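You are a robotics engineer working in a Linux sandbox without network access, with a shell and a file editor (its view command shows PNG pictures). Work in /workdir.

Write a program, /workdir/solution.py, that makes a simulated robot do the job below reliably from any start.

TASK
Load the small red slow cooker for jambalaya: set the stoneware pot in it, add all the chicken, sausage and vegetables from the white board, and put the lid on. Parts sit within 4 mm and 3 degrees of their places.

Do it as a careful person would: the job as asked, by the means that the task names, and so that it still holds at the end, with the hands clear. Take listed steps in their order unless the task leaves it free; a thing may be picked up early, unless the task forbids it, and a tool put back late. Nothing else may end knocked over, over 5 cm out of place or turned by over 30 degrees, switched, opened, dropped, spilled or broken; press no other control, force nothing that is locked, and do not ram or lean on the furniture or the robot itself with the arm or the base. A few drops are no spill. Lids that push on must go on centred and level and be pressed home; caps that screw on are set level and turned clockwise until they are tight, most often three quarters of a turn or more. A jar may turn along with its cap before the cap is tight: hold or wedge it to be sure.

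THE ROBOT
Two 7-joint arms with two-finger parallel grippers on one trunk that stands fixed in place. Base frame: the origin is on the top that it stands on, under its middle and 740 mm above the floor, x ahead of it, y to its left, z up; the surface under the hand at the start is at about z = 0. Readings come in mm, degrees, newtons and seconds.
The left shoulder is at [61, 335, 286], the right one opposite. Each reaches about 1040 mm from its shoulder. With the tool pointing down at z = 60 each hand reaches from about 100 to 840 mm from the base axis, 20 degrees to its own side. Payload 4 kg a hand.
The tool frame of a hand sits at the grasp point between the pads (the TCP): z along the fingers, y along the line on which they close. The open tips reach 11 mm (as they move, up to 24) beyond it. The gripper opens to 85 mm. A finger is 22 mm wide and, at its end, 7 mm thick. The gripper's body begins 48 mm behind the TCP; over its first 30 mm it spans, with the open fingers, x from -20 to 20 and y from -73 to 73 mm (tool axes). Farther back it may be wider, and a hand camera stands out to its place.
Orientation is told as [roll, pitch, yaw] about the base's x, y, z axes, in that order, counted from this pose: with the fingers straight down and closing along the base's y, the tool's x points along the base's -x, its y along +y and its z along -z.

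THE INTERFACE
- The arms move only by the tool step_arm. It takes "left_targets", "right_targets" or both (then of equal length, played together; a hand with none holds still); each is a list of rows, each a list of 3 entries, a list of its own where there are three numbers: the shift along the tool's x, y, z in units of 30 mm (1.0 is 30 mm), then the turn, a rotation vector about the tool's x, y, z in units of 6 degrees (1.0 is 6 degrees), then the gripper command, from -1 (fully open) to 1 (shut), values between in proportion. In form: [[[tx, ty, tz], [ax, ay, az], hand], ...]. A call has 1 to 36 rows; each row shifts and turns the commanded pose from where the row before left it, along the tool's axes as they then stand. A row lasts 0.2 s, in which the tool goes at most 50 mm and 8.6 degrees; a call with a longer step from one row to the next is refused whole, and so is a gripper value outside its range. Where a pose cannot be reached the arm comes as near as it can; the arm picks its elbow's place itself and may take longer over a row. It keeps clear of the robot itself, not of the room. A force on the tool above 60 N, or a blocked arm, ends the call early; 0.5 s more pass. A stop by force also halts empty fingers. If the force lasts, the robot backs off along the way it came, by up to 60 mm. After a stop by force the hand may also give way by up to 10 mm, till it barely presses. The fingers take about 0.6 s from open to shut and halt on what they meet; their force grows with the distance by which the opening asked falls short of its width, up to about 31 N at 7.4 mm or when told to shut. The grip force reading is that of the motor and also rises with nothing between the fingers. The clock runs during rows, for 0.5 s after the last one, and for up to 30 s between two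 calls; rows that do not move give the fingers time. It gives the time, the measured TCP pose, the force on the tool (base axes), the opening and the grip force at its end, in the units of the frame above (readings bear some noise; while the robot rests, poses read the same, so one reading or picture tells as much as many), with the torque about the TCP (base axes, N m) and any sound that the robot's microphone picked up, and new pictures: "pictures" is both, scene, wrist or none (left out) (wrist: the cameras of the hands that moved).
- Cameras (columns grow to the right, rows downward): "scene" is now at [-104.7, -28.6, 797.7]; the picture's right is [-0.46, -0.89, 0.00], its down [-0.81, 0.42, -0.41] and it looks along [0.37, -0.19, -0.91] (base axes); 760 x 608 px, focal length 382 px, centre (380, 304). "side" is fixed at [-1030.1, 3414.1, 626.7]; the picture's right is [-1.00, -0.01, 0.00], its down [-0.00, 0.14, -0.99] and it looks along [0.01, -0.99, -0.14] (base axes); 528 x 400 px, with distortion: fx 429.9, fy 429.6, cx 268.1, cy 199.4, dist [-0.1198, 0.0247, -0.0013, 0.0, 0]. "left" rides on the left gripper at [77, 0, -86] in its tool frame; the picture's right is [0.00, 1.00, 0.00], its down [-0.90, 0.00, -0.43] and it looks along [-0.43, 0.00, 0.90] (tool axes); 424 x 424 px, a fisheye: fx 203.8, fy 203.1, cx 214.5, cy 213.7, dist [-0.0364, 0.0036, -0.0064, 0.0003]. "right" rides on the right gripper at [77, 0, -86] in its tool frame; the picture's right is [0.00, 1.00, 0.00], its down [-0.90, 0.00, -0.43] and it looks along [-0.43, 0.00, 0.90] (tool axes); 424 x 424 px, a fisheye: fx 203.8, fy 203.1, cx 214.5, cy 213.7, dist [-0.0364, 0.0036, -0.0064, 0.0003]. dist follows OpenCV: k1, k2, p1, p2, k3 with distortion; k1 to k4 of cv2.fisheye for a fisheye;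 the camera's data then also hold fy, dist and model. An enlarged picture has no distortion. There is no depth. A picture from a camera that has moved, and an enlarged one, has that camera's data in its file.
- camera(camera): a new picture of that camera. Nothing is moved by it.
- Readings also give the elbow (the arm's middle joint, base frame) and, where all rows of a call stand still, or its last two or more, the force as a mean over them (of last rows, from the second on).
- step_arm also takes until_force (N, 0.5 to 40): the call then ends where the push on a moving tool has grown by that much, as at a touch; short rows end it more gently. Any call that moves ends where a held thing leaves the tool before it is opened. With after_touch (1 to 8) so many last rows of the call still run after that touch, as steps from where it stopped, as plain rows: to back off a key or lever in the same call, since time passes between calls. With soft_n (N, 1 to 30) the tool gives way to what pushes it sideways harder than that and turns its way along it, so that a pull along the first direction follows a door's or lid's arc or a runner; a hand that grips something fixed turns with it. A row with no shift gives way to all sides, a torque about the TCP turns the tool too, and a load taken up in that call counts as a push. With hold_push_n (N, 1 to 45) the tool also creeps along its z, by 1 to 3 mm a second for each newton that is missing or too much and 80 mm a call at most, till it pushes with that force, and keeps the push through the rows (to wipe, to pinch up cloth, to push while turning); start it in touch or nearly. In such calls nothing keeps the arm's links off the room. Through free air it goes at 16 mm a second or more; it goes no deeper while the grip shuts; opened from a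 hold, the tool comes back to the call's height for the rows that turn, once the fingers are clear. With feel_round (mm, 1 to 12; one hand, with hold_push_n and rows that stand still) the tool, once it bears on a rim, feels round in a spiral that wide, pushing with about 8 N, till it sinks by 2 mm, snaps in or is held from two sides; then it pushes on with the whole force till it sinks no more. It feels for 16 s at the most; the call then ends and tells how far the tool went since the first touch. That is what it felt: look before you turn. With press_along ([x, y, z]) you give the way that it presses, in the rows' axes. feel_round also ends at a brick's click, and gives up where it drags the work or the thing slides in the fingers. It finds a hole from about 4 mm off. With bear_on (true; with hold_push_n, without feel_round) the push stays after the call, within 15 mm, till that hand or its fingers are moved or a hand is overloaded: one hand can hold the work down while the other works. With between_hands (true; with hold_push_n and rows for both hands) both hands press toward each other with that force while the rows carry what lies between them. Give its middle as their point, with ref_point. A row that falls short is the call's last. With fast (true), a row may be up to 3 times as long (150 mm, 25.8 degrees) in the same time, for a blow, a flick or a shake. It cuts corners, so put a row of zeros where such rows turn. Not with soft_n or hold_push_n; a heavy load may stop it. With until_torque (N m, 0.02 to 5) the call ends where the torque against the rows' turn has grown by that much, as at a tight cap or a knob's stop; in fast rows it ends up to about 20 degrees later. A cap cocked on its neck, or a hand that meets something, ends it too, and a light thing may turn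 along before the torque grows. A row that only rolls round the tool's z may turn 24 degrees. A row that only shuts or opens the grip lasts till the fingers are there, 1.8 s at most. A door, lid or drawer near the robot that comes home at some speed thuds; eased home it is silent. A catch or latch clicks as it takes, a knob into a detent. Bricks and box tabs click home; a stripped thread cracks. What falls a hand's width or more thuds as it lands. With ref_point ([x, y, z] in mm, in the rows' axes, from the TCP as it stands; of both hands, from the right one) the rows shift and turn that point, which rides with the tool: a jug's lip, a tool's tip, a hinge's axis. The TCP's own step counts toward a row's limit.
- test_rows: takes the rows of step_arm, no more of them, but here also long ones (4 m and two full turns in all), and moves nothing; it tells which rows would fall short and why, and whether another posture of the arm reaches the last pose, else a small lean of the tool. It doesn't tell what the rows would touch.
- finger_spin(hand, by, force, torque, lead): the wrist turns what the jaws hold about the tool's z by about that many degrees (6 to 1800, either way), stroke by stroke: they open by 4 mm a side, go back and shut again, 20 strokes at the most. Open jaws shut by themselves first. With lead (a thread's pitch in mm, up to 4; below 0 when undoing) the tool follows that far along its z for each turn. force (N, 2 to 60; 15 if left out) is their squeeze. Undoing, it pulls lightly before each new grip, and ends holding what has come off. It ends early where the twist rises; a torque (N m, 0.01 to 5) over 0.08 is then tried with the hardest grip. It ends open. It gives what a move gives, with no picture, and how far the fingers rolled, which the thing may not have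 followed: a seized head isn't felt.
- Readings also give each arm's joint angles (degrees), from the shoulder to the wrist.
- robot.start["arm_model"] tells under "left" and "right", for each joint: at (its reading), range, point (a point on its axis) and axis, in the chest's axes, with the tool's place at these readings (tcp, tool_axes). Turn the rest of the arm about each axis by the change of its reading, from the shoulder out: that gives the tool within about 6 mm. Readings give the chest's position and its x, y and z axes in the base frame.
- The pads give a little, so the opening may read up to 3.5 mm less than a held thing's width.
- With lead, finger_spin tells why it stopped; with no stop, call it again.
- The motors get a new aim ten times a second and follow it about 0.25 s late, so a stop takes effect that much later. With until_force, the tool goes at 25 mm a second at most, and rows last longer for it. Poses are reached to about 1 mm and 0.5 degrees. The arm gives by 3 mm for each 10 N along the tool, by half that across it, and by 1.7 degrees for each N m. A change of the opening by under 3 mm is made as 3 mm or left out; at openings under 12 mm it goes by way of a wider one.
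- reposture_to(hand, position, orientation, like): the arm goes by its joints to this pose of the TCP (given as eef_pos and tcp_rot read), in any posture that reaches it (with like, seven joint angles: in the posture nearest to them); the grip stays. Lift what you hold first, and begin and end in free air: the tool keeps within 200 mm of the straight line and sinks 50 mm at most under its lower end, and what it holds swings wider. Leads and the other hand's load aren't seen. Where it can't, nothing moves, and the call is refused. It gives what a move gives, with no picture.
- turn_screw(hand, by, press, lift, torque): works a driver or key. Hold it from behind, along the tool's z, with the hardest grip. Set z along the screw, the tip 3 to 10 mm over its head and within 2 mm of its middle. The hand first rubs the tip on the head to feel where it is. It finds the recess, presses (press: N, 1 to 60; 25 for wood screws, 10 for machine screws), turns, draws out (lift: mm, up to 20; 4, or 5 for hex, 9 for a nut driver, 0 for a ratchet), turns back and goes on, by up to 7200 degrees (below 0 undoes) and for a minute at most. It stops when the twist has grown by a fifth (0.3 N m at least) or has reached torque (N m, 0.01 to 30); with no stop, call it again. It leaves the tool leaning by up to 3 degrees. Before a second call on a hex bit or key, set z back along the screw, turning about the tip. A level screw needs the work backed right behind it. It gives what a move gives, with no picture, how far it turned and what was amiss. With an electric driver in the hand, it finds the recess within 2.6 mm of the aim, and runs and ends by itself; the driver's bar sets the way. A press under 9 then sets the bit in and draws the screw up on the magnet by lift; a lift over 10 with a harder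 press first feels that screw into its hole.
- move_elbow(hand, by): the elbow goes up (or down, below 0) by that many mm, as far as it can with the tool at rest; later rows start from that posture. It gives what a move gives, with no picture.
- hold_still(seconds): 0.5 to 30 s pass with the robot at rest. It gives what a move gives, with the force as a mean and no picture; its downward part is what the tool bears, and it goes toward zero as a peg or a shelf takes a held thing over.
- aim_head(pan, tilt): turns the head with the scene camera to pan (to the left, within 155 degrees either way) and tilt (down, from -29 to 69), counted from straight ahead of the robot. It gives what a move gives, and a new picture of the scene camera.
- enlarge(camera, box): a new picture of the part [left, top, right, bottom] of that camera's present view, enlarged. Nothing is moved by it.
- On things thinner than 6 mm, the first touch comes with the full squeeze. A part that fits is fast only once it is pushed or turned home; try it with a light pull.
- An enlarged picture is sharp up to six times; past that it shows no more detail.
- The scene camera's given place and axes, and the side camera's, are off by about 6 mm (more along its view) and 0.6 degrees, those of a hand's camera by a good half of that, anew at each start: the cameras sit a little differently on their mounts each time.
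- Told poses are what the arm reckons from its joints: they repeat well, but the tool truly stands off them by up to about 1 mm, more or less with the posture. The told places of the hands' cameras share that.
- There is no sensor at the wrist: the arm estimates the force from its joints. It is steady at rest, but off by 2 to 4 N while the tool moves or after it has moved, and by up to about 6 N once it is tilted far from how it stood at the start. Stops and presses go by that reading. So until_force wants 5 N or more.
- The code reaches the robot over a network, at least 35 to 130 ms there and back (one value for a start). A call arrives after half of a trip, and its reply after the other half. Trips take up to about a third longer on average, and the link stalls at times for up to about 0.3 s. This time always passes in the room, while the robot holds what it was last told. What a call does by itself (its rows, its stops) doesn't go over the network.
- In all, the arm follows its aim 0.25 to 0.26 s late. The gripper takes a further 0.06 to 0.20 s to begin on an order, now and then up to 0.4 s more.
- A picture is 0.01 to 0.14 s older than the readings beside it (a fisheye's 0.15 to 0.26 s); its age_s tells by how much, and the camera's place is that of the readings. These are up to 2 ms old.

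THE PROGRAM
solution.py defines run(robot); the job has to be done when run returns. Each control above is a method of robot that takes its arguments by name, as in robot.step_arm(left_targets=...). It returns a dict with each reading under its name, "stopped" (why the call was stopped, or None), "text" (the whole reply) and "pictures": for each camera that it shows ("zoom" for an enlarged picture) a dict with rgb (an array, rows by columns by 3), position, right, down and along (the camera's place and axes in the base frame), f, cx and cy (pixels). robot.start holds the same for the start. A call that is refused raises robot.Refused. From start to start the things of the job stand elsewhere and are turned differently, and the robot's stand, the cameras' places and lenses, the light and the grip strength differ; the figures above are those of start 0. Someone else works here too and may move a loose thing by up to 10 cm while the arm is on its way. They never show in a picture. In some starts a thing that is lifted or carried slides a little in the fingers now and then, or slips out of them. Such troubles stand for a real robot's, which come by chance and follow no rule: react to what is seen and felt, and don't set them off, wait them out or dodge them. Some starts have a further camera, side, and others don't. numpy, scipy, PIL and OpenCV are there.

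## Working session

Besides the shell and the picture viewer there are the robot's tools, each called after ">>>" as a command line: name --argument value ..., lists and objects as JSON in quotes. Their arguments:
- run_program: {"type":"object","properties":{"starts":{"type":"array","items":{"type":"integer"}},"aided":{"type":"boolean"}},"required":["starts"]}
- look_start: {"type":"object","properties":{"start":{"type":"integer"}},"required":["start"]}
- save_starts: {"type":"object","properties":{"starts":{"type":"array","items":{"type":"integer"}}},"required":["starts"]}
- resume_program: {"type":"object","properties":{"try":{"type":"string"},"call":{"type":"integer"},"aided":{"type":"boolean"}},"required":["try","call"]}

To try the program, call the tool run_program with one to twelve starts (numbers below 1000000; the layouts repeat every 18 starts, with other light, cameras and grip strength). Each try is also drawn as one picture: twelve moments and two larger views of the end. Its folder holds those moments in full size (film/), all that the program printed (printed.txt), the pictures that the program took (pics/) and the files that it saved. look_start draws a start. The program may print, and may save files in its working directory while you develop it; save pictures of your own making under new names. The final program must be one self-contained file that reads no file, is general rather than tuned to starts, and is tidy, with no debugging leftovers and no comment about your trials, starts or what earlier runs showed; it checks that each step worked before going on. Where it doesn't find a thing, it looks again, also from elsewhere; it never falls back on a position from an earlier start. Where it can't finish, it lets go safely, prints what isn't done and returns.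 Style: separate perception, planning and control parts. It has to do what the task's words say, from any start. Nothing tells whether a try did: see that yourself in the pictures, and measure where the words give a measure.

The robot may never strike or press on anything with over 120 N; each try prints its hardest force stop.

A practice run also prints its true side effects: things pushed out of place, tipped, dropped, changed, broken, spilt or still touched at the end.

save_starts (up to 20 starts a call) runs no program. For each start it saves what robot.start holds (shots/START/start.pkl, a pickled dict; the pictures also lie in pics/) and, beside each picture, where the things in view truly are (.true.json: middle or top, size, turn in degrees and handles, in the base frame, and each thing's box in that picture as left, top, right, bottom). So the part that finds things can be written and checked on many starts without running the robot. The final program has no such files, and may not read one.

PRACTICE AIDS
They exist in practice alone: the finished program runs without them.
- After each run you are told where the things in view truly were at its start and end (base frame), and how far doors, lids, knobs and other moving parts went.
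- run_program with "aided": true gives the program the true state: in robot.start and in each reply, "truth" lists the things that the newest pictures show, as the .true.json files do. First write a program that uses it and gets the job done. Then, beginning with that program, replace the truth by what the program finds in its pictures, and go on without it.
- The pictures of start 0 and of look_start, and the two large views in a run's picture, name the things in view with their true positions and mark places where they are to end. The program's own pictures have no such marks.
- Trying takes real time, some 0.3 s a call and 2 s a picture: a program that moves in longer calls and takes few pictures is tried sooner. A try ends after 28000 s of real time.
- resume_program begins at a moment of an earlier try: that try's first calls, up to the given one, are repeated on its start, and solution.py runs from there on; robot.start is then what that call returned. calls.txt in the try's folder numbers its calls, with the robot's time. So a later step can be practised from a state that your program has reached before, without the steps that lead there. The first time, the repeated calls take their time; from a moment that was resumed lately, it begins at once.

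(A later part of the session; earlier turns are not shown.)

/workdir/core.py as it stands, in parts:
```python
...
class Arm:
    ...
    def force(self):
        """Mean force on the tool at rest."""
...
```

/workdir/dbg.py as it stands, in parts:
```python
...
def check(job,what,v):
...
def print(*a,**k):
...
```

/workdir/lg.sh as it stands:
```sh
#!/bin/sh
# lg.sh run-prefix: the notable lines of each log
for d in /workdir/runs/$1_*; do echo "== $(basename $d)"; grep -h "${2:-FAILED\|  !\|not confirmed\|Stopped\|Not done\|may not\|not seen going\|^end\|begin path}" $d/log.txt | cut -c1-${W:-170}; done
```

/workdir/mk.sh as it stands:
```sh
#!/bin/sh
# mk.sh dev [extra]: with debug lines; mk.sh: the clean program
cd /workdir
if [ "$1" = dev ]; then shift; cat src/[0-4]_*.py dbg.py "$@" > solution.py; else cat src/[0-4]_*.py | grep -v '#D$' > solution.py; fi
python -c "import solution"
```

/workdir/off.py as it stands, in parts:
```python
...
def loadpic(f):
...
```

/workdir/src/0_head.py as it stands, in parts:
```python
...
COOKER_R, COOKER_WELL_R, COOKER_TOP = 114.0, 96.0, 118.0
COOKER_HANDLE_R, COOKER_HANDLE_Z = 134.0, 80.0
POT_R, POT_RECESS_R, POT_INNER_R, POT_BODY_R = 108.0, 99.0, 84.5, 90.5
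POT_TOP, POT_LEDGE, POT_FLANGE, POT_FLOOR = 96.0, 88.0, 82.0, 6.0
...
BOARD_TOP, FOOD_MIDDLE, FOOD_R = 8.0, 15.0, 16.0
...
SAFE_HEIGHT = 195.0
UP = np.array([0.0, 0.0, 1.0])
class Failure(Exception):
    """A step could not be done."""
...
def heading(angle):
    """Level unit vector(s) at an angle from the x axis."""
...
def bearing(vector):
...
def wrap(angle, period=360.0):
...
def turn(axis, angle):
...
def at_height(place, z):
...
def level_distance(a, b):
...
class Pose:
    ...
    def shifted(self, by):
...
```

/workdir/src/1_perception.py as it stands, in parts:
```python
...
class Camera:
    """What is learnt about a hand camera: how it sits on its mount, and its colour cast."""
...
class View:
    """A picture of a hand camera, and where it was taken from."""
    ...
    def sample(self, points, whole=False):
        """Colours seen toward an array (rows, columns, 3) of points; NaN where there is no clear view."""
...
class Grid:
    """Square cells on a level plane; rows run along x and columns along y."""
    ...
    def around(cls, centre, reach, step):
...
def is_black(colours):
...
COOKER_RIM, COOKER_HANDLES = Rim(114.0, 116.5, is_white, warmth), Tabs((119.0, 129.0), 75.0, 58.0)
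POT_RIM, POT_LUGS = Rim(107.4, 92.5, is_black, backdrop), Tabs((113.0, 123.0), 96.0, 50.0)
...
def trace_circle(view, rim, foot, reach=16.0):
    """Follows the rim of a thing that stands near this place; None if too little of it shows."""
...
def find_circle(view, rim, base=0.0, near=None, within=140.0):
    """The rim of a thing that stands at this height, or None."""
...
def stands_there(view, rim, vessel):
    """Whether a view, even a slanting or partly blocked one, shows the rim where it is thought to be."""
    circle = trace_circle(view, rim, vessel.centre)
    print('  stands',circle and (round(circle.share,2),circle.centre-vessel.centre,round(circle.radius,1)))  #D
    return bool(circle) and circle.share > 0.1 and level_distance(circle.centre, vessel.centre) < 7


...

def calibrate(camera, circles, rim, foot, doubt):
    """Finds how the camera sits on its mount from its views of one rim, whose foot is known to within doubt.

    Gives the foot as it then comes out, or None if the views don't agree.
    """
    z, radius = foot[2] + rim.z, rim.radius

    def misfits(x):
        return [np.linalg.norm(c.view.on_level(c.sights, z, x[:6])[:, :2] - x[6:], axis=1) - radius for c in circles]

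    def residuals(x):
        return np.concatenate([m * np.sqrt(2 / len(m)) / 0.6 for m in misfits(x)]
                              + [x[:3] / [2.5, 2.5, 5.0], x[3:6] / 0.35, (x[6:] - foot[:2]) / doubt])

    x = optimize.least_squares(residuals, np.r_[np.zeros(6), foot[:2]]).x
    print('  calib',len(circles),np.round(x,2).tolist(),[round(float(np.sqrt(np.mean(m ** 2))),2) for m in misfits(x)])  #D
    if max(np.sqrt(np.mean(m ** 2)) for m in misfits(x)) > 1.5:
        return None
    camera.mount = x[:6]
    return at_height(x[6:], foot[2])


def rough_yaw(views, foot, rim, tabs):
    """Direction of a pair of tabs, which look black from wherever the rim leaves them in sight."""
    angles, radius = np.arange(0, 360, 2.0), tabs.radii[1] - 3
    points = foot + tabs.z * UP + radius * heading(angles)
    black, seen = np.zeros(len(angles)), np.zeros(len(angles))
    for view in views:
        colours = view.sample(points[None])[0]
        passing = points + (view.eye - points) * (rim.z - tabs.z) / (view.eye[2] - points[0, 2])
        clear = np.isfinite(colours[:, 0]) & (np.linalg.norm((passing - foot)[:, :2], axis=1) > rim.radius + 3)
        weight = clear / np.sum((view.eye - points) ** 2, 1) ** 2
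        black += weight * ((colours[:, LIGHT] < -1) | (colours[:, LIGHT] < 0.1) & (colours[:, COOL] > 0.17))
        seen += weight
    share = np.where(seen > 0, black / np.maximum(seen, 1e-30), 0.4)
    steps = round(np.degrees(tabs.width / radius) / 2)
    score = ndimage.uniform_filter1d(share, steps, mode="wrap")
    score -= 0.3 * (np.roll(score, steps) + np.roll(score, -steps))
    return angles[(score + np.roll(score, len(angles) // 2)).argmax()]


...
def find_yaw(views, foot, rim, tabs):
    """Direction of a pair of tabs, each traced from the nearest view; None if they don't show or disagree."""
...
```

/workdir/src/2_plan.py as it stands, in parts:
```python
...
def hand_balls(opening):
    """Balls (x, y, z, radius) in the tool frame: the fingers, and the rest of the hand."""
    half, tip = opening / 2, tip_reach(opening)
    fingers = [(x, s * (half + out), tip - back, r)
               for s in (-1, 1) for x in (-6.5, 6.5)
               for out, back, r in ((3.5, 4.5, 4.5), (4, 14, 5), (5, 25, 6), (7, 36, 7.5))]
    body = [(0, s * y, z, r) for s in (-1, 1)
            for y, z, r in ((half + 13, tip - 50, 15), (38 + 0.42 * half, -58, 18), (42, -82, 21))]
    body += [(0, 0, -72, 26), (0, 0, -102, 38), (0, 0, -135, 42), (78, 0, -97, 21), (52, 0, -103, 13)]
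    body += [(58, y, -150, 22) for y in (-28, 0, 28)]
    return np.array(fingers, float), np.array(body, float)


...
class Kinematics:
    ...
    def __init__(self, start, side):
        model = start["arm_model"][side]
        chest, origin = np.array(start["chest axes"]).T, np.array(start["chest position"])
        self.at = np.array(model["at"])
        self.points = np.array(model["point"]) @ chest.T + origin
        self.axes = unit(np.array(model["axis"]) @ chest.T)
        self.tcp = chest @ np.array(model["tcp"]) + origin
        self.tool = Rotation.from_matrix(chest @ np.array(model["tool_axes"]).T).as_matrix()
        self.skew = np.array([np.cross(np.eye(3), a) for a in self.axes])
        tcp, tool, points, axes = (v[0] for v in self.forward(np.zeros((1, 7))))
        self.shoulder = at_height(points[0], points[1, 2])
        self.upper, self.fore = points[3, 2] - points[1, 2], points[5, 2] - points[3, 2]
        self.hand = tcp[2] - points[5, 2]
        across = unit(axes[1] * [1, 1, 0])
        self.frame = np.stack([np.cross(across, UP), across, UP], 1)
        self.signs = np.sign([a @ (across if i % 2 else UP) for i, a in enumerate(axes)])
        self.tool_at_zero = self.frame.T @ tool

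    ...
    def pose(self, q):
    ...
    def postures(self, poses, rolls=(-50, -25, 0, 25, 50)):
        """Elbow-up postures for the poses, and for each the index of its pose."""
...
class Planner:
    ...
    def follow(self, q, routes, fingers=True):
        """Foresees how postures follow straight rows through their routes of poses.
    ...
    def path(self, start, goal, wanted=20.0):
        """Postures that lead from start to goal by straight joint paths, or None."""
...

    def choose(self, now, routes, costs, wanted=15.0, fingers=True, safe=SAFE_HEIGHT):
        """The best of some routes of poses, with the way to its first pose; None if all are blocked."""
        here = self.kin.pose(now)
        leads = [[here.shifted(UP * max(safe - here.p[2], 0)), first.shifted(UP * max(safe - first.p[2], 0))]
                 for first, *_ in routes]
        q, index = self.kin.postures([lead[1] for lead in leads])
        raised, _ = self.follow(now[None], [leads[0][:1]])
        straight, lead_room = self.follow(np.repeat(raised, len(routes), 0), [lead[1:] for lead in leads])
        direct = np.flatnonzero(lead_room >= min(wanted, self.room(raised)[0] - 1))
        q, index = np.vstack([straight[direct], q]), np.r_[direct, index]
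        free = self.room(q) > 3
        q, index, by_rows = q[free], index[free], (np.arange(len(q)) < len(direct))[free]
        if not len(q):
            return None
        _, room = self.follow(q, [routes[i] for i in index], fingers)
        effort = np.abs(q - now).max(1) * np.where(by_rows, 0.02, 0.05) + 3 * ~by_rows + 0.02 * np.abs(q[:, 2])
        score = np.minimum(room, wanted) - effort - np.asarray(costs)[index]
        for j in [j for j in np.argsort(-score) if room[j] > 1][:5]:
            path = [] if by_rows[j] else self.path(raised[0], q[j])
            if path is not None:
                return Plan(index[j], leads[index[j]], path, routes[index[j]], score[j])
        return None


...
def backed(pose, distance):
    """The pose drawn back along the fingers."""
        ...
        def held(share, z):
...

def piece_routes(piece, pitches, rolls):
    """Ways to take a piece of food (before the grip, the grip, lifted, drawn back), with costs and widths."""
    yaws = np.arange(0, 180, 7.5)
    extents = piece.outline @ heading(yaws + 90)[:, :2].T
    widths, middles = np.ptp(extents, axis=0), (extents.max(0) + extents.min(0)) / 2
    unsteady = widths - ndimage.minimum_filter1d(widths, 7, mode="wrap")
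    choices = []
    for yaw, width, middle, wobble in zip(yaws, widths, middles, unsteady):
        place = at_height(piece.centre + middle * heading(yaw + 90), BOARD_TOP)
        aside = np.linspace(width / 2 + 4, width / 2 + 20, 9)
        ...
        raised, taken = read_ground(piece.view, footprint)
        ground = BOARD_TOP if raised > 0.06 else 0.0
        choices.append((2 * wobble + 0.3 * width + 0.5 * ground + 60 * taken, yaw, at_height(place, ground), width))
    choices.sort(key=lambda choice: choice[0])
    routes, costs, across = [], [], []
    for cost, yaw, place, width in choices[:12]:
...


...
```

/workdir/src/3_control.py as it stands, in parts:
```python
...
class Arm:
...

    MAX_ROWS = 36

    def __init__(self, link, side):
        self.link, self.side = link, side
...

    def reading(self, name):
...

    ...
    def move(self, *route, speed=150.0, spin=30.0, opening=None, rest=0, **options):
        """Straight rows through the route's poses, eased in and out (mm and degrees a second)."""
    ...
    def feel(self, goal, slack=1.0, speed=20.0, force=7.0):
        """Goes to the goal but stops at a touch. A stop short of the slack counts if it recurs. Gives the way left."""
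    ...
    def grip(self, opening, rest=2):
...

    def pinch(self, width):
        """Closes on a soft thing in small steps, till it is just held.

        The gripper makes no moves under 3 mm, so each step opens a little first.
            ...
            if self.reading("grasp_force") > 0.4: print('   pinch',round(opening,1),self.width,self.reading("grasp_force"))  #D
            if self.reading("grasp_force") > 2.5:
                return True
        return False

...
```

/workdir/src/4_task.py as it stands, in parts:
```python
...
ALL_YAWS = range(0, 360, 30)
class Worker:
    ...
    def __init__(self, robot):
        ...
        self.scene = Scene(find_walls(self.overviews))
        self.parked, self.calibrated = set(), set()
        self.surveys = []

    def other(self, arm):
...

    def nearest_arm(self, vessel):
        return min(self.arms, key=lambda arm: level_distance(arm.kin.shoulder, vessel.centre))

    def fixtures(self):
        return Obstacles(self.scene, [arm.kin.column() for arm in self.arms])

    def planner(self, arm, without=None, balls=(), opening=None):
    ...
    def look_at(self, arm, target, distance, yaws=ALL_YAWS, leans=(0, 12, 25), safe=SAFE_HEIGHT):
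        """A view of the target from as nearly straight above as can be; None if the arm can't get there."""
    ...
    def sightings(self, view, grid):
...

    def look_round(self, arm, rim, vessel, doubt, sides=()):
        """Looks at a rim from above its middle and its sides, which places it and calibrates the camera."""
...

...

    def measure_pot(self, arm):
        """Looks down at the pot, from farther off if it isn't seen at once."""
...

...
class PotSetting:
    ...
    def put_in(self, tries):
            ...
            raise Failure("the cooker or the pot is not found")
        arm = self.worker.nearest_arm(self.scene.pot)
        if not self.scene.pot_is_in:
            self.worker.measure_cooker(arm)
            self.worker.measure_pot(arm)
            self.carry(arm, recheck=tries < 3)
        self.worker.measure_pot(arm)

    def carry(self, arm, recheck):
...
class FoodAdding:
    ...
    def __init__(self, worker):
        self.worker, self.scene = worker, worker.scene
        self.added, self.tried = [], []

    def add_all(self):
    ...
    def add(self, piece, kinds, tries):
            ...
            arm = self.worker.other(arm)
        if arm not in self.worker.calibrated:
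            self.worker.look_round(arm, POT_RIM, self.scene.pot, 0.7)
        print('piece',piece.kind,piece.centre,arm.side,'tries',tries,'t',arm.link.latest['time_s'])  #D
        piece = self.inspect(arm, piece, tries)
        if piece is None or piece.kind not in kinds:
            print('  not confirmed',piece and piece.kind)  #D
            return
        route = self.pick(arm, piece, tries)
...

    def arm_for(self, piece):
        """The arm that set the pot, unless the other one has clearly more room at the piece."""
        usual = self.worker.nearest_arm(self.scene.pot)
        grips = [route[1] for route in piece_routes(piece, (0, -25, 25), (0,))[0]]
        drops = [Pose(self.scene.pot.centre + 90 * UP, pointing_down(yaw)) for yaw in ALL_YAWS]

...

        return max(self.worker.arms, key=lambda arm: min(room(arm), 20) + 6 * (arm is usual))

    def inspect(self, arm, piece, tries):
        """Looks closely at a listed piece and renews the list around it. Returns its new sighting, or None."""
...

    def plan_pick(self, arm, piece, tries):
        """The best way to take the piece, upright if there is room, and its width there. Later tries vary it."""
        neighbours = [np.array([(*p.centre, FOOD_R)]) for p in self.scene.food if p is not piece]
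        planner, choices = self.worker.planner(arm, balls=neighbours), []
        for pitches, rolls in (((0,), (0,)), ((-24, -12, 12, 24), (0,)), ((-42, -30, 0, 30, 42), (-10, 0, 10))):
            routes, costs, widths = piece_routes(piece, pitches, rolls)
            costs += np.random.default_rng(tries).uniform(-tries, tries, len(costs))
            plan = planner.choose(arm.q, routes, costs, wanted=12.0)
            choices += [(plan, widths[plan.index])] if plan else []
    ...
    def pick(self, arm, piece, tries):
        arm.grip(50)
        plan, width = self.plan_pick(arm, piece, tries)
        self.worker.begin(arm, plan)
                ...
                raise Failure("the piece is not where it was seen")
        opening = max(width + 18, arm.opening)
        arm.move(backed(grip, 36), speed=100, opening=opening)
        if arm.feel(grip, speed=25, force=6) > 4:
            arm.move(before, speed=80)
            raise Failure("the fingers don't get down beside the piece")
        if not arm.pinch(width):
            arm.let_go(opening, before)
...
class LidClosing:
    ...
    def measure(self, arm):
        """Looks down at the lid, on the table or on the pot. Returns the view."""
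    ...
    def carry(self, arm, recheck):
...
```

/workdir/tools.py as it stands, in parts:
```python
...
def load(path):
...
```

View /workdir/v/a.png

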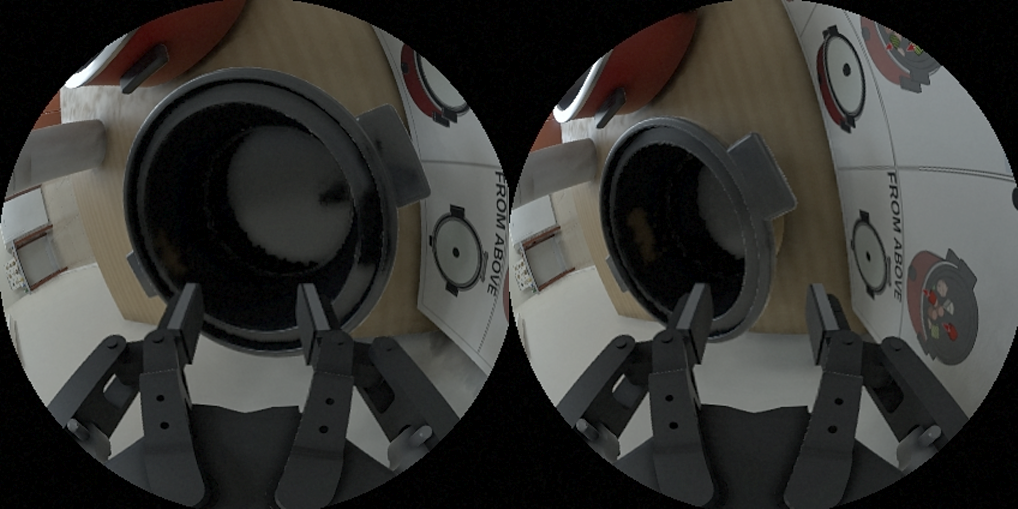

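```bash
cd /workdir && cat > t4.py <<'E'
from off import *
rng=np.random.default_rng(0);out=[];true=[]
for d in sorted(glob.glob('runs/020_*'))+sorted(glob.glob('runs/015_*')):
    L=open(d+'/log.txt').read().split('\n')
    P=[np.array([float(x) for x in l.split('[')[1].split(']')[0].split()]) for l in L if l.startswith('  pot [')]
    P=[p for p in P if abs(p[2])<1]
    if not P: continue
    p=P[-1];cam=Camera()
    fs=sorted(glob.glob(d+'/pics/*right.png'),key=lambda f:int(os.path.basename(f).split('_')[0]))
    View(loadpic(fs[0]),cam)
    g=[f for f in fs[:24] if 200<json.load(open(f.replace('.png','.json')))['position'][2]<240 and level_distance(json.load(open(f.replace('.png','.json')))['position'],p)>150]
    g=[f for f in g if level_distance(json.load(open(f.replace('.png','.json')))['position'],p)<200]
    if not g: continue
    v=View(loadpic(g[-1]),cam)
    def ev(q):
        c=trace_circle(v,POT_RIM,q)
        if not c or level_distance(c.centre,q)>7: return 0,0
        pts=q+POT_RIM.z*UP+np.array([96,101,104])[:,None,None]*heading(np.arange(0,360,4.))
        col=v.sample(pts);ok=np.isfinite(col[...,0])
        return c.share,is_black(col[ok]).mean()
    true.append(ev(p))
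    for k in range(60): out.append(ev(p+rng.uniform(20,100)*heading(rng.uniform(0,360))))
out=np.array(out);print(np.round(true,2).tolist())
for t in(.1,.13,.15,.17): print(t,(out[:,0]>t).mean())
print(np.round(out[out[:,0]>.1],2).tolist())
E
python t4.py
```

```text
[[0.18, 0.65], [0.26, 0.94], [0.32, 0.66], [0.28, 0.29], [0.0, 0.0], [0.0, 0.0], [0.38, 0.79], [0.28, 0.81]]
0.1 0.29375
0.13 0.16041666666666668
0.15 0.08333333333333333
0.17 0.04375
[[0.15, 0.56], [0.12, 0.48], [0.13, 0.51], [0.13, 0.45], [0.14, 0.42], [0.11, 0.67], [0.13, 0.36], [0.11, 0.38], [0.11, 0.87], [0.14, 0.37], [0.11, 0.89], [0.14, 0.36], [0.13, 0.39], [0.21, 0.41], [0.16, 0.37], [0.14, 0.39], [0.14, 0.39], [0.11, 0.41], [0.14, 0.59], [0.13, 0.38], [0.13, 0.95], [0.13, 0.36], [0.11, 0.39], [0.13, 0.54], [0.11, 0.94], [0.14, 0.42], [0.13, 0.4], [0.12, 0.43], [0.16, 0.39], [0.16, 0.37], [0.16, 0.42], [0.11, 0.82], [0.14, 0.38], [0.18, 0.42], [0.11, 0.96], [0.23, 0.4], [0.25, 0.34], [0.16, 0.3], [0.12, 0.33], [0.12, 0.71], [0.11, 0.52], [0.12, 0.35], [0.14, 0.3], [0.13, 0.41], [0.19, 0.37], [0.14, 0.35], [0.16, 0.31], [0.16, 0.3], [0.12, 0.5], [0.16, 0.42], [0.12, 0.37], [0.17, 0.39], [0.2, 0.3], [0.11, 0.58], [0.13, 0.3], [0.16, 0.33], [0.13, 0.49], [0.21, 0.39], [0.12, 0.57], [0.15, 0.38], [0.11, 0.69], [0.21, 0.31], [0.14, 0.3], [0.16, 0.34], [0.12, 0.4], [0.16, 0.29], [0.19, 0.33], [0.11, 0.37], [0.22, 0.37], [0.19, 0.37], [0.11, 0.4], [0.16, 0.3], [0.15, 0.54], [0.18, 0.33], [0.13, 0.34], [0.11, 0.35], [0.13, 0.46], [0.14, 0.33], [0.13, 0.4], [0.11, 0.34], [0.11, 0.34], [0.11, 0.48], [0.13, 0.4], [0.12, 0.32], [0.15, 0.38], [0.12, 0.36], [0.16, 0.44], [0.11, 0.39], [0.17, 0.42], [0.11, 0.41], [0.11, 0.37], [0.11, 0.8], [0.11, 0.33], [0.14, 0.42], [0.12, 0.37], [0.16, 0.52], [0.14, 0.48], [0.11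, 0.47], [0.13, 0.61], [0.11, 0.81], [0.14, 0.51], [0.14, 0.5], [0.11, 0.54], [0.13, 0.39], [0.12, 0.36], [0.17, 0.35], [0.12, 0.35], [0.12, 0.38], [0.18, 0.34], [0.11, 0.31], [0.11, 0.61], [0.16, 0.78], [0.14, 0.36], [0.16, 0.4], [0.14, 0.34], [0.18, 0.34], [0.12, 0.36], [0.12, 0.26], [0.13, 0.39], [0.11, 0.69], [0.14, 0.37], [0.14, 0.36], [0.14, 0.4], [0.18, 0.43], [0.12, 0.47], [0.12, 0.84], [0.12, 0.74], [0.11, 0.29], [0.11, 0.92], [0.19, 0.35], [0.11, 0.93], [0.16, 0.46], [0.12, 0.38], [0.13, 0.74], [0.19, 0.35], [0.13, 0.84], [0.11, 0.35], [0.17, 0.37], [0.12, 0.45], [0.13, 0.33], [0.18, 0.37]]
```

```bash
cd /workdir && cp -r src /tmp/src_before_021 && python - <<'E'
import re
def sub(f,a,b):
    p='src/'+f;s=open(p).read();assert s.count(a)==1,(f,a,s.count(a));open(p,'w').write(s.replace(a,b))
sub('0_head.py','COOKER_HANDLE_R, COOKER_HANDLE_Z = 134.0, 80.0\n','')
sub('0_head.py','POT_R, POT_RECESS_R, POT_INNER_R, POT_BODY_R = 108.0, 99.0, 84.5, 90.5','POT_R, POT_INNER_R, POT_BODY_R = 108.0, 84.5, 90.5')
sub('1_perception.py','circle.share > 0.1 and','circle.share > 0.15 and')
sub('1_perception.py','''def calibrate(camera, circles, rim, foot, doubt):
    """Finds how the camera sits on its mount from its views of one rim, whose foot is known to within doubt.

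    Gives the foot as it then comes out, or None if the views don't agree.
    """''','''def calibrate(camera, circles, rim, foot):
    """Finds how the camera sits on its mount from its views of one rim.

    Gives the place of the rim's foot as it then comes out, or None if the views don't agree.
    """''')
sub('1_perception.py','[x[:3] / [2.5, 2.5, 5.0], x[3:6] / 0.35, (x[6:] - foot[:2]) / doubt])','[x[:3] / [2.5, 2.5, 5.0], x[3:6] / 0.35])')
sub('1_perception.py','''def rough_yaw(''','''def centre_camera(camera, first, second):
    """Shifts the camera on its mount so that two sightings of one piece, taken from opposite sides, agree."""
    axes, apart = (first.view.told.R - second.view.told.R)[:2], (second.centre - first.centre)[:2]
    camera.mount[:3] += np.linalg.lstsq(axes, apart, rcond=None)[0]
    print('  centred',camera.mount)  #D


def rough_yaw(''')
# hand model
sub('2_plan.py','''            for y, z, r in ((half + 13, tip - 50, 15), (38 + 0.42 * half, -58, 18), (42, -82, 21))]
    body += [(0, 0, -72, 26), (0, 0, -102, 38), (0, 0, -135, 42), (78, 0, -97, 21), (52, 0, -103, 13)]
    body += [(58, y, -150, 22) for y in (-28, 0, 28)]
''','''            for y, z, r in ((half + 17, tip - 52, 15), (38 + 0.42 * half, -58, 18), (50, -78, 19))]
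    body += [(0, 0, -72, 26), (0, 0, -102, 38), (0, 0, -135, 42), (78, 0, -97, 21), (52, 0, -103, 13)]
    body += [(58, y, -150, 22) for y in (-28, 0, 28)] + [(-44, -7, -94, 14), (-44, 7, -94, 14), (-44, 0, -112, 16)]
''')
sub('2_plan.py','''    def choose(self, now, routes, costs, wanted=15.0, fingers=True, safe=SAFE_HEIGHT):
        """The best of some routes of poses, with the way to its first pose; None if all are blocked."""
        here = self.kin.pose(now)
        leads = [[here.shifted(UP * max(safe - here.p[2], 0)), first.shifted(UP * max(safe - first.p[2], 0))]
                 for first, *_ in routes]
        q, index = self.kin.postures([lead[1] for lead in leads])
        raised, _ = self.follow(now[None], [leads[0][:1]])
''','''    def rise(self, now, height):
        """The posture after going straight up toward a height, as far as there is reach and room."""
        here = self.kin.pose(now)
        lifts = max(height - here.p[2], 0) * np.linspace(1, 0.2, 5)
        q, room = self.follow(np.tile(now, (len(lifts), 1)), [[here.shifted(lift * UP)] for lift in lifts])
        free = np.flatnonzero(room >= min(self.room(now[None])[0] - 2, 3))
        return q[free[0]] if len(free) else now

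    def choose(self, now, routes, costs, wanted=15.0, fingers=True, safe=SAFE_HEIGHT):
        """The best of some routes of poses, with the way to its first pose; None if all are blocked."""
        raised = self.rise(now, safe)[None]
        top = self.kin.pose(raised[0])
        leads = [[top, first.shifted(UP * max(safe - first.p[2], 0))] for first, *_ in routes]
        q, index = self.kin.postures([lead[1] for lead in leads])
''')
sub('2_plan.py','''def piece_routes(piece, pitches, rolls):
    """Ways to take a piece of food (before the grip, the grip, lifted, drawn back), with costs and widths."""
''','''def piece_routes(piece, pitches, rolls, shunned=()):
    """Ways to take a piece of food (before the grip, the grip, lifted, drawn back), with costs and widths.

    Grips across a narrow, steady width with the bare table under the fingers cost least; shunned yaws cost more.
    """
''')
sub('2_plan.py','ndimage.minimum_filter1d(widths, 7, mode="wrap")','ndimage.minimum_filter1d(widths, 11, mode="wrap")')
sub('2_plan.py','''        ground = BOARD_TOP if raised > 0.06 else 0.0
        choices.append((2 * wobble + 0.3 * width + 0.5 * ground + 60 * taken, yaw, at_height(place, ground), width))
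''','''        cost = 1.2 * wobble + 0.3 * width + 12 * min(raised, 0.5) + 60 * taken
        cost += 7 * sum(abs(wrap(yaw - other, 180)) < 25 for other in shunned)
        choices.append((cost, yaw, at_height(place, BOARD_TOP if raised > 0.45 else 0), width))
''')
sub('3_control.py','''    def pinch(self, width):
        """Closes on a soft thing in small steps, till it is just held.
''','''    def pinch(self, width):
        """Closes on a soft thing in small steps, till it is held with a light force.
''')
sub('3_control.py','''            if self.reading("grasp_force") > 2.5:
                return True
''','''            if self.reading("grasp_force") > self.PINCH:
                self.grip(opening, 1)
                print('   steady',round(opening,1),self.width,self.reading("grasp_force"))  #D
                if self.reading("grasp_force") > self.PINCH:
                    return True
''')
sub('3_control.py','''    MAX_ROWS = 36
''','''    MAX_ROWS = 36
    PINCH = 10.0  # newtons
''')
T='4_task.py'
sub(T,'''        self.parked, self.calibrated = set(), set()
        self.surveys = []
''','''        self.parked, self.calibrated = set(), set()
        self.main, self.surveys = None, []
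''')
sub(T,'''    def nearest_arm(self, vessel):
        return min(self.arms, key=lambda arm: level_distance(arm.kin.shoulder, vessel.centre))

''','')
s=open('src/'+T).read()
a=s.index('    def look_round(');b=s.index('    def measure_pot(')
s=s[:a]+'''    def look_round(self, arm, yaw):
        """Traces the cooker's rim from above its middle, from two sides and from above again, turned round."""
        top, circles = self.scene.cooker.centre + COOKER_RIM.z * UP, []
        across, aside = self.yaws_across(arm, top), 110 * heading(yaw)
        stations = ((0, 225, across), (aside, 285, ALL_YAWS), (-aside, 285, ALL_YAWS), (0, 225, across + 180))
        for shift, distance, yaws in stations:
            view = self.look_at(arm, top + shift, distance, yaws, leans=(0,))
            circle = view and find_circle(view, COOKER_RIM, near=top)
            if circle:
                top = circle.centre
                circles.append(circle)
        return circles

    def measure_cooker(self, arm):
        """Places the cooker and its handles, and calibrates the arm's camera on it."""
        cooker = self.scene.cooker
        guess = rough_yaw(self.surveys[-1], cooker.centre, COOKER_RIM, COOKER_HANDLES)
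        for yaw in (guess, guess + 90):
            circles = self.look_round(arm, yaw)
            foot = calibrate(arm.camera, circles, COOKER_RIM, cooker.centre) if len(circles) > 1 else None
            if foot is None:
                raise Failure("the views of the cooker don't agree")
            self.calibrated.add(arm)
            cooker.centre, cooker.yaw = foot, find_yaw([c.view for c in circles], foot, COOKER_RIM, COOKER_HANDLES)
            check(self,'cooker',cooker)  #D
            if cooker.yaw is not None:
                return
        raise Failure("the cooker's handles don't show")

'''+s[b:]
open('src/'+T,'w').write(s)
sub(T,'''    def fixtures(self):''','''    @staticmethod
    def yaws_across(arm, place):
        """Yaws of a hand at this place from which the wrist can make half a turn."""
        return bearing(place - arm.kin.shoulder) + np.arange(60, 121, 15)

    def fixtures(self):''')
sub(T,'''        arm = self.worker.nearest_arm(self.scene.pot)
        if not self.scene.pot_is_in:
''','''        arm = min(self.worker.arms, key=lambda arm: level_distance(arm.kin.shoulder, self.scene.pot.centre))
        if not self.scene.pot_is_in:
            self.worker.main = arm
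''')
sub(T,'''            self.carry(arm, recheck=tries < 3)
        self.worker.measure_pot(arm)
''','''            self.carry(arm, recheck=tries < 3)
        self.worker.measure_pot(self.worker.main)
''')
sub(T,'''        self.main, self.surveys = None, []
''','''        self.main, self.surveys = self.arms[1], []
''')
sub(T,'''        arm = self.worker.nearest_arm(self.scene.pot)
        for tolerance in''','''        arm = self.worker.main
        for tolerance in''')
sub(T,'''        arm = self.worker.nearest_arm(self.scene.pot)
        self.worker.measure_pot(arm)
        self.measure(arm)''','''        arm = self.worker.main
        self.worker.measure_pot(arm)
        self.measure(arm)''')
sub(T,'''        usual = self.worker.nearest_arm(self.scene.pot)
''','')
sub(T,'6 * (arm is usual))','6 * (arm is self.worker.main))')
sub(T,'''        if arm not in self.worker.calibrated:
            self.worker.look_round(arm, POT_RIM, self.scene.pot, 0.7)
        print('piece',piece.kind,piece.centre,arm.side,'tries',tries,'t',arm.link.latest['time_s'])  #D
        piece = self.inspect(arm, piece, tries)
''','''        print('piece',piece.kind,piece.centre,arm.side,'tries',tries,'t',arm.link.latest['time_s'])  #D
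        if arm not in self.worker.calibrated:
            self.calibrate_on(arm, piece)
        piece = self.inspect(arm, piece, tries)
''')
sub(T,'''    def inspect(self, arm, piece, tries):''','''    def calibrate_on(self, arm, piece):
        """Centres the arm's camera by two looks at a piece, if the arm can take them."""
        across, seen = self.worker.yaws_across(arm, piece.centre), []
        for yaws in (across, across + 180):
            view = self.worker.look_at(arm, piece.centre, 220, yaws, leans=(0,))
            near = self.worker.sightings(view, Grid.around(piece.centre, 70, 1.25)) if view else []
            seen += [p for p in near if level_distance(p.centre, piece.centre) < 18][:1]
        if len(seen) == 2 and level_distance(seen[0].centre, seen[1].centre) < 18:
            centre_camera(arm.camera, *seen)
            self.worker.calibrated.add(arm)

    def inspect(self, arm, piece, tries):''')
sub(T,'''        self.added, self.tried = [], []
''','''        self.added, self.tried, self.grips = [], [], []
''')
sub(T,'''        planner, choices = self.worker.planner(arm, balls=neighbours), []
''','''        planner, choices = self.worker.planner(arm, balls=neighbours), []
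        shunned = [bearing(grip.R[:, 1]) - 90 for grip in self.grips if level_distance(grip.p, piece.centre) < 25]
''')
sub(T,'''            routes, costs, widths = piece_routes(piece, pitches, rolls)
            costs += np.random.default_rng(tries).uniform(-tries, tries, len(costs))
''','''            routes, costs, widths = piece_routes(piece, pitches, rolls, shunned)
''')
sub(T,'def plan_pick(self, arm, piece, tries):','def plan_pick(self, arm, piece):')
sub(T,'self.plan_pick(arm, piece, tries)','self.plan_pick(arm, piece)')
sub(T,'and its width there. Later tries vary it."""','and its width there. Grips that failed are shunned."""')
sub(T,'''        opening = max(width + 18, arm.opening)
        arm.move(backed(grip, 36), speed=100, opening=opening)
        if arm.feel(grip, speed=25, force=6) > 4:
            arm.move(before, speed=80)
            raise Failure("the fingers don't get down beside the piece")
''','''        self.grips.append(grip)
        opening = max(width + 18, arm.opening)
        arm.move(backed(grip, 36), speed=100, opening=opening)
        short = arm.feel(grip, speed=25, force=6)
        if short > 8:
            arm.move(before, speed=80)
            raise Failure("the fingers don't get down beside the piece")
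        if short > 0:
            arm.move(arm.aim.shifted(3 * UP), speed=20)  # the tips come forward as they close
''')
E
grep -n "nearest_arm" src/*; ./mk.sh dev
```

```text
(no output)
```

```bash
cd /workdir && sed -i 's/        if short > 0:/        if short > 0.1:/' src/4_task.py && ./mk.sh dev && python t3.py 2>&1 | grep -v "^\[\|^ \[" | head -20
```

```text
room now [46.9]
10 [[ 117.9   26.5   44.8  127.4   -6.9   54.9 -142.8]] [46.9]
20 [[ 118.8   25.    45.6  126.7   -5.8   56.9 -143.7]] [46.9]
40 [[ 120.5   22.    47.   125.2   -3.6   60.8 -145.4]] [46.9]
60 [[ 122.1   19.2   48.1  123.6   -1.7   64.7 -147.1]] [46.9]
80 [[ 123.7   16.4   49.   121.7    0.1   68.7 -148.7]] [46.9]
(np.float64(27.23844901236289), []) 0.08281803131103516
room now [23.6]
10 [[ 118.9   24.7   44.8  121.3  -11.8   49.8 -127.9]] [23.6]
20 [[ 119.7   23.5   45.7  120.5  -10.7   51.6 -128.8]] [23.6]
40 [[ 121.4   21.    47.   118.9   -8.6   55.2 -130.5]] [23.6]
60 [[ 122.9   18.6   48.2  117.    -6.6   58.8 -132.2]] [23.6]
80 [[ 124.3   16.4   49.   115.    -4.7   62.5 -133.8]] [23.6]
(np.float64(27.151040794193236), []) 0.06776928901672363
```

>>> run_program --starts '[4,8,9,10]' --aided true

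```text
start 4: the program ran to its end; ended at 856 s after 499 calls; force stops 0; side effects: none; picture: runs/024_start4/film.png
truly, at the start (base frame, mm): small red slow cooker middle [356.0, -290.0, 59.0], turned -90.0 degrees; black stoneware pot middle [368.0, -611.0, 48.0], turned 26.0 degrees; chicken piece middle [505.0, 79.0, 12.0], turned -125.0 degrees; chicken piece middle [75.0, 91.0, 12.0], turned 89.0 degrees; tomato chunk middle [130.0, 200.0, 10.0], turned 83.0 degrees; tomato chunk middle [105.0, -101.0, 10.0], turned -60.0 degrees; celery piece middle [318.0, 143.0, 9.0], turned 97.0 degrees; celery piece middle [172.0, -258.0, 9.0], turned -1.0 degrees; bell pepper piece middle [178.0, -68.0, 9.0], turned -2.0 degrees; onion wedge middle [372.0, -27.0, 18.0], turned 30.0 degrees; sausage piece middle [294.0, -50.0, 20.0], turned 90.0 degrees; sausage piece middle [412.0, 115.0, 16.0], turned 128.0 degrees; sausage piece middle [294.0, 0.0, 20.0], turned 64.0 degrees; small glass lid middle [548.0, -149.0, 26.0], turned -100.0 degrees; jambalaya leaflet middle [642.0, -490.0, 133.0], turned -90.0 degrees; shrimp platter leaflet middle [642.0, 185.0, 133.0], turned -90.0 degrees
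truly, at the end (base frame, mm): small red slow cooker middle [356.0, -290.0, 59.0], turned -90.0 degrees; black stoneware pot middle [348.0, -289.0, 84.0], turned 90.0 degrees; chicken piece middle [375.0, -244.0, 54.0], turned -120.0 degrees; chicken piece middle [374.0, -333.0, 54.0], turned -4.0 degrees; tomato chunk middle [287.0, -313.0, 57.0], turned 34.0 degrees; tomato chunk middle [344.0, -316.0, 59.0], turned -174.0 degrees; celery piece middle [363.0, -270.0, 75.0], turned 45.0 degrees; celery piece middle [332.0, -266.0, 79.0], turned 60.0 degrees; bell pepper piece middle [345.0, -254.0, 56.0], turned -43.0 degrees; onion wedge middle [324.0, -325.0, 52.0], turned -93.0 degrees; sausage piece middle [374.0, -290.0, 54.0], turned 45.0 degrees; sausage piece middle [324.0, -288.0, 54.0], turned 45.0 degrees; small glass lid middle [347.0, -290.0, 150.0], turned -100.0 degrees; blue shrimp platter middle [368.0, 580.0, 12.0], turned -90.0 degrees
truly, parts that move: small cooker dial turns from 0 (shut) to 180 (open) degrees: 0 at the start, 0 to 0 on the way, 0 at the end

start 8: the program ran to its end; ended at 743 s after 444 calls; force stops 0; side effects: none; picture: runs/024_start8/film.png
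truly, at the start (base frame, mm): small red slow cooker middle [356.0, -290.0, 59.0], turned -90.0 degrees; black stoneware pot middle [217.0, -573.0, 48.0], turned -170.0 degrees; chicken piece middle [467.0, 14.0, 12.0], turned 139.0 degrees; chicken piece middle [137.0, -130.0, 12.0], turned 5.0 degrees; tomato chunk middle [462.0, 94.0, 10.0], turned -177.0 degrees; tomato chunk middle [392.0, -59.0, 18.0], turned -89.0 degrees; celery piece middle [363.0, 83.0, 17.0], turned 4.0 degrees; celery piece middle [146.0, 130.0, 9.0], turned 53.0 degrees; bell pepper piece middle [124.0, -53.0, 9.0], turned -143.0 degrees; onion wedge middle [143.0, -195.0, 10.0], turned 98.0 degrees; sausage piece middle [214.0, 51.0, 20.0], turned -95.0 degrees; sausage piece middle [357.0, 27.0, 20.0], turned -28.0 degrees; sausage piece middle [195.0, -252.0, 12.0], turned 69.0 degrees; small glass lid middle [574.0, -150.0, 26.0], turned -95.0 degrees; shrimp platter leaflet middle [642.0, 185.0, 133.0], turned -90.0 degrees; jambalaya leaflet middle [606.0, -487.0, 133.0], turned -93.0 degrees
truly, at the end (base frame, mm): small red slow cooker middle [356.0, -290.0, 59.0], turned -90.0 degrees; black stoneware pot middle [348.0, -291.0, 84.0], turned -91.0 degrees; chicken piece middle [374.0, -337.0, 54.0], turned 120.0 degrees; chicken piece middle [327.0, -256.0, 54.0], turned -61.0 degrees; tomato chunk middle [351.0, -357.0, 60.0], turned -7.0 degrees; tomato chunk middle [313.0, -292.0, 58.0], turned 148.0 degrees; celery piece middle [319.0, -338.0, 51.0], turned -115.0 degrees; celery piece middle [398.0, -291.0, 72.0], turned 0.0 degrees; bell pepper piece middle [368.0, -321.0, 75.0], turned 122.0 degrees; onion wedge middle [403.0, -294.0, 52.0], turned 27.0 degrees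; sausage piece middle [373.0, -248.0, 54.0], turned -134.0 degrees; sausage piece middle [336.0, -312.0, 54.0], turned -97.0 degrees; sausage piece middle [367.0, -289.0, 54.0], turned 91.0 degrees; small glass lid middle [349.0, -291.0, 150.0], turned -95.0 degrees; blue shrimp platter middle [368.0, 580.0, 12.0], turned -90.0 degrees
truly, parts that move: small cooker dial turns from 0 (shut) to 180 (open) degrees: 0 at the start, 0 to 0 on the way, 0 at the end

start 9: the program ran to its end; ended at 810 s after 504 calls; force stops 0; side effects: none; picture: runs/024_start9/film.png
truly, at the start (base frame, mm): small red slow cooker middle [356.0, -190.0, 59.0], turned -90.0 degrees; black stoneware pot middle [271.0, -484.0, 48.0], turned -89.0 degrees; chicken piece middle [270.0, 165.0, 20.0], turned 152.0 degrees; chicken piece middle [170.0, 266.0, 12.0], turned 129.0 degrees; tomato chunk middle [505.0, 90.0, 10.0], turned -83.0 degrees; tomato chunk middle [447.0, 16.0, 10.0], turned -108.0 degrees; celery piece middle [251.0, -14.0, 17.0], turned 29.0 degrees; celery piece middle [483.0, 180.0, 9.0], turned -97.0 degrees; bell pepper piece middle [154.0, 40.0, 9.0], turned -105.0 degrees; onion wedge middle [153.0, -48.0, 10.0], turned -116.0 degrees; sausage piece middle [221.0, 74.0, 20.0], turned 10.0 degrees; sausage piece middle [379.0, 241.0, 12.0], turned -89.0 degrees; sausage piece middle [150.0, -118.0, 12.0], turned 20.0 degrees; small glass lid middle [587.0, -60.0, 26.0], turned -88.0 degrees; jambalaya leaflet middle [634.0, -407.0, 133.0], turned -91.0 degrees; shrimp platter leaflet middle [642.0, 285.0, 133.0], turned -90.0 degrees
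truly, at the end (base frame, mm): small red slow cooker middle [356.0, -190.0, 59.0], turned -90.0 degrees; black stoneware pot middle [349.0, -190.0, 84.0], turned -90.0 degrees; tomato chunk middle [401.0, -190.0, 76.0], turned -180.0 degrees; tomato chunk middle [332.0, -202.0, 56.0], turned -146.0 degrees; celery piece middle [369.0, -196.0, 62.0], turned 8.0 degrees; celery piece middle [360.0, -166.0, 78.0], turned -119.0 degrees; sausage piece middle [336.0, -167.0, 54.0], turned -47.0 degrees; sausage piece middle [300.0, -191.0, 54.0], turned -103.0 degrees; small glass lid middle [351.0, -190.0, 150.0], turned -88.0 degrees; cooked shrimp middle [269.0, 475.0, 16.0], turned -20.0 degrees; small cooker dial middle [227.0, -190.0, 49.0], turned to 0.0 degrees (shut 0.0, open 180.0); jambalaya leaflet middle [634.0, -407.0, 133.0], turned -91.0 degrees; cooked shrimp middle [268.0, 392.0, 16.0], turned 20.0 degrees
truly, parts that move: small cooker dial turns from 0 (shut) to 180 (open) degrees: 0 at the start, 0 to 0 on the way, 0 at the end

start 10: the program ran to its end; ended at 709 s after 437 calls; force stops 0; side effects: none; picture: runs/024_start10/film.png
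truly, at the start (base frame, mm): small red slow cooker middle [356.0, -290.0, 59.0], turned -90.0 degrees; black stoneware pot middle [186.0, -590.0, 48.0], turned -92.0 degrees; chicken piece middle [110.0, -48.0, 12.0], turned 113.0 degrees; chicken piece middle [484.0, 0.0, 12.0], turned 135.0 degrees; tomato chunk middle [446.0, -78.0, 10.0], turned 89.0 degrees; tomato chunk middle [231.0, -18.0, 18.0], turned 2.0 degrees; celery piece middle [394.0, 134.0, 13.0], turned 156.0 degrees; celery piece middle [271.0, 34.0, 17.0], turned 145.0 degrees; bell pepper piece middle [478.0, 64.0, 9.0], turned -5.0 degrees; onion wedge middle [298.0, -59.0, 18.0], turned 9.0 degrees; sausage piece middle [287.0, 97.0, 20.0], turned -34.0 degrees; sausage piece middle [106.0, 96.0, 12.0], turned -124.0 degrees; sausage piece middle [450.0, 119.0, 12.0], turned -43.0 degrees; small glass lid middle [571.0, -150.0, 26.0], turned -99.0 degrees; cooked shrimp middle [359.0, 209.0, 16.0], turned -10.0 degrees; white cutting board middle [306.0, -2.0, 4.0], turned -90.0 degrees
truly, at the end (base frame, mm): small red slow cooker middle [356.0, -290.0, 59.0], turned -90.0 degrees; black stoneware pot middle [348.0, -290.0, 84.0], turned -91.0 degrees; chicken piece middle [368.0, -255.0, 54.0], turned -31.0 degrees; chicken piece middle [324.0, -289.0, 54.0], turned 179.0 degrees; tomato chunk middle [392.0, -311.0, 57.0], turned 72.0 degrees; tomato chunk middle [329.0, -312.0, 79.0], turned -33.0 degrees; celery piece middle [337.0, -269.0, 75.0], turned 59.0 degrees; celery piece middle [401.0, -286.0, 51.0], turned 178.0 degrees; bell pepper piece middle [358.0, -312.0, 75.0], turned -64.0 degrees; onion wedge middle [323.0, -325.0, 52.0], turned -99.0 degrees; sausage piece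 middle [370.0, -290.0, 54.0], turned 146.0 degrees; small glass lid middle [349.0, -290.0, 150.0], turned -97.0 degrees; blue shrimp platter middle [368.0, 580.0, 12.0], turned -90.0 degrees
truly, parts that move: small cooker dial turns from 0 (shut) to 180 (open) degrees: 0 at the start, 0 to 0 on the way, 0 at the end
```

```bash
cd /workdir; W=150 ./lg.sh 024 | grep -v "held thing left" | cut -c1-150; for s in 4 8 9 10; do grep steady runs/024_start$s/log.txt | awk '{printf "%s ",$4}'; echo; grep "centred\|lid on\|^align" runs/024_start$s/log.txt | tr '\n' ' ' | cut -c1-300; echo; done
```

```text
== 024_start10
end 709.1 ['chicken', 'chicken', 'sausage', 'sausage', 'sausage', 'onion', 'pepper', 'celery', 'celery', 'tomato', 'tomato']
== 024_start4
FAILED piece the piece is not gripped
  not confirmed None
  begin path 1 score -4.4 None l 506.4 [227.1, -206.9, 148.7] [0.1, 0.0, 40.7] err [0.6 0.3] F [-0.1, 0.1, -0.5] M [0.03, 0.07, 0.06] w 85.3 q [ 50  5
    ! 395 step_arm right hand out of reach, approached as far as the arm can: row 8 (row 8: the arm would meet the other arm; short by 5.0 mm and 2.0 
  begin path 0 score 10.3 out of reach r 674.5 [132.9, 196.2, 194.9] [0.1, 0.1, -87.9] err [0. 0.] F [-0.2, 1.3, -2.1] M [-0.32, -0.07, -0.08] w 50.0 
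FAILED piece the right arm was stopped (out of reach)
    ! 400 step_arm right hand out of reach, approached as far as the arm can: row 11 (row 11: the arm would meet the other arm; short by 17.0 mm and 0
  begin path 0 score 10.8 out of reach r 682.6 [131.3, 201.0, 170.2] [-0.1, -0.2, -97.3] err [0. 0.] F [0.9, -2.0, -0.7] M [0.13, 0.11, 0.06] w 50.0 q
FAILED piece the right arm was stopped (out of reach)
    ! 405 step_arm right hand out of reach, approached as far as the arm can: row 8 (row 8: the arm would meet the other arm; short by 17.0 mm and 0.0
  begin path 0 score 10.6 out of reach r 689.4 [130.5, 201.4, 170.2] [-0.1, 0.0, -97.7] err [0. 0.] F [0.4, 0.1, -1.9] M [-0.15, 0.1, 0.07] w 50.0 q [
FAILED piece the right arm was stopped (out of reach)
    ! 410 step_arm right hand out of reach, approached as far as the arm can: row 13 (row 13: the arm would meet the other arm; short by 15.0 mm and 0
  begin path 0 score 10.6 out of reach r 698.2 [130.5, 200.0, 167.6] [0.0, 0.0, -97.2] err [0. 0.] F [-0.1, -0.8, -0.3] M [0.04, -0.02, 0.05] w 50.0 q
FAILED piece the right arm was stopped (out of reach)
end 856.1 ['chicken', 'chicken', 'sausage', 'sausage', 'sausage', 'onion', 'pepper', 'celery', 'celery', 'tomato', 'tomato']
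== 024_start8
  not confirmed None
  begin path 1 score -1.5 None l 229.8 [269.7, -232.0, 148.6] [-0.1, 0.0, 13.4] err [0.7 0.3] F [0.1, -2.2, 0.8] M [0.21, 0.05, -0.07] w 85.2 q [ 58  
end 742.8 ['chicken', 'chicken', 'sausage', 'sausage', 'sausage', 'onion', 'pepper', 'celery', 'celery', 'tomato', 'tomato']
== 024_start9
end 810.1 ['chicken', 'chicken', 'sausage', 'sausage', 'sausage', 'onion', 'pepper', 'celery', 'celery', 'tomato', 'tomato']
10.7 10.9 15.9 15.0 12.2 14.7 13.0 11.2 11.8 13.9 10.7 
align 1.5 -3.2 align 1.1 0.5 lid on [-0.9 -1.  -4.5] 

10.1 11.5 13.6 15.8 10.6 13.1 10.6 10.7 16.0 13.9 14.2 
align 1.1 -1.2 lid on [ 0.8  0.3 -4.5] 

10.5 11.5 11.8 11.4 12.2 13.8 12.4 12.5 13.2 13.8 10.5 11.3 
align 0.6 -3.1 align 1.3 -0.0 lid on [ 1.8  0.3 -4.5] 

13.9 13.3 12.7 16.6 12.4 10.4 16.5 12.6 16.8 15.1 11.7 
align 0.2 0.1 lid on [ 0.6 -0.4 -4.5] 
```

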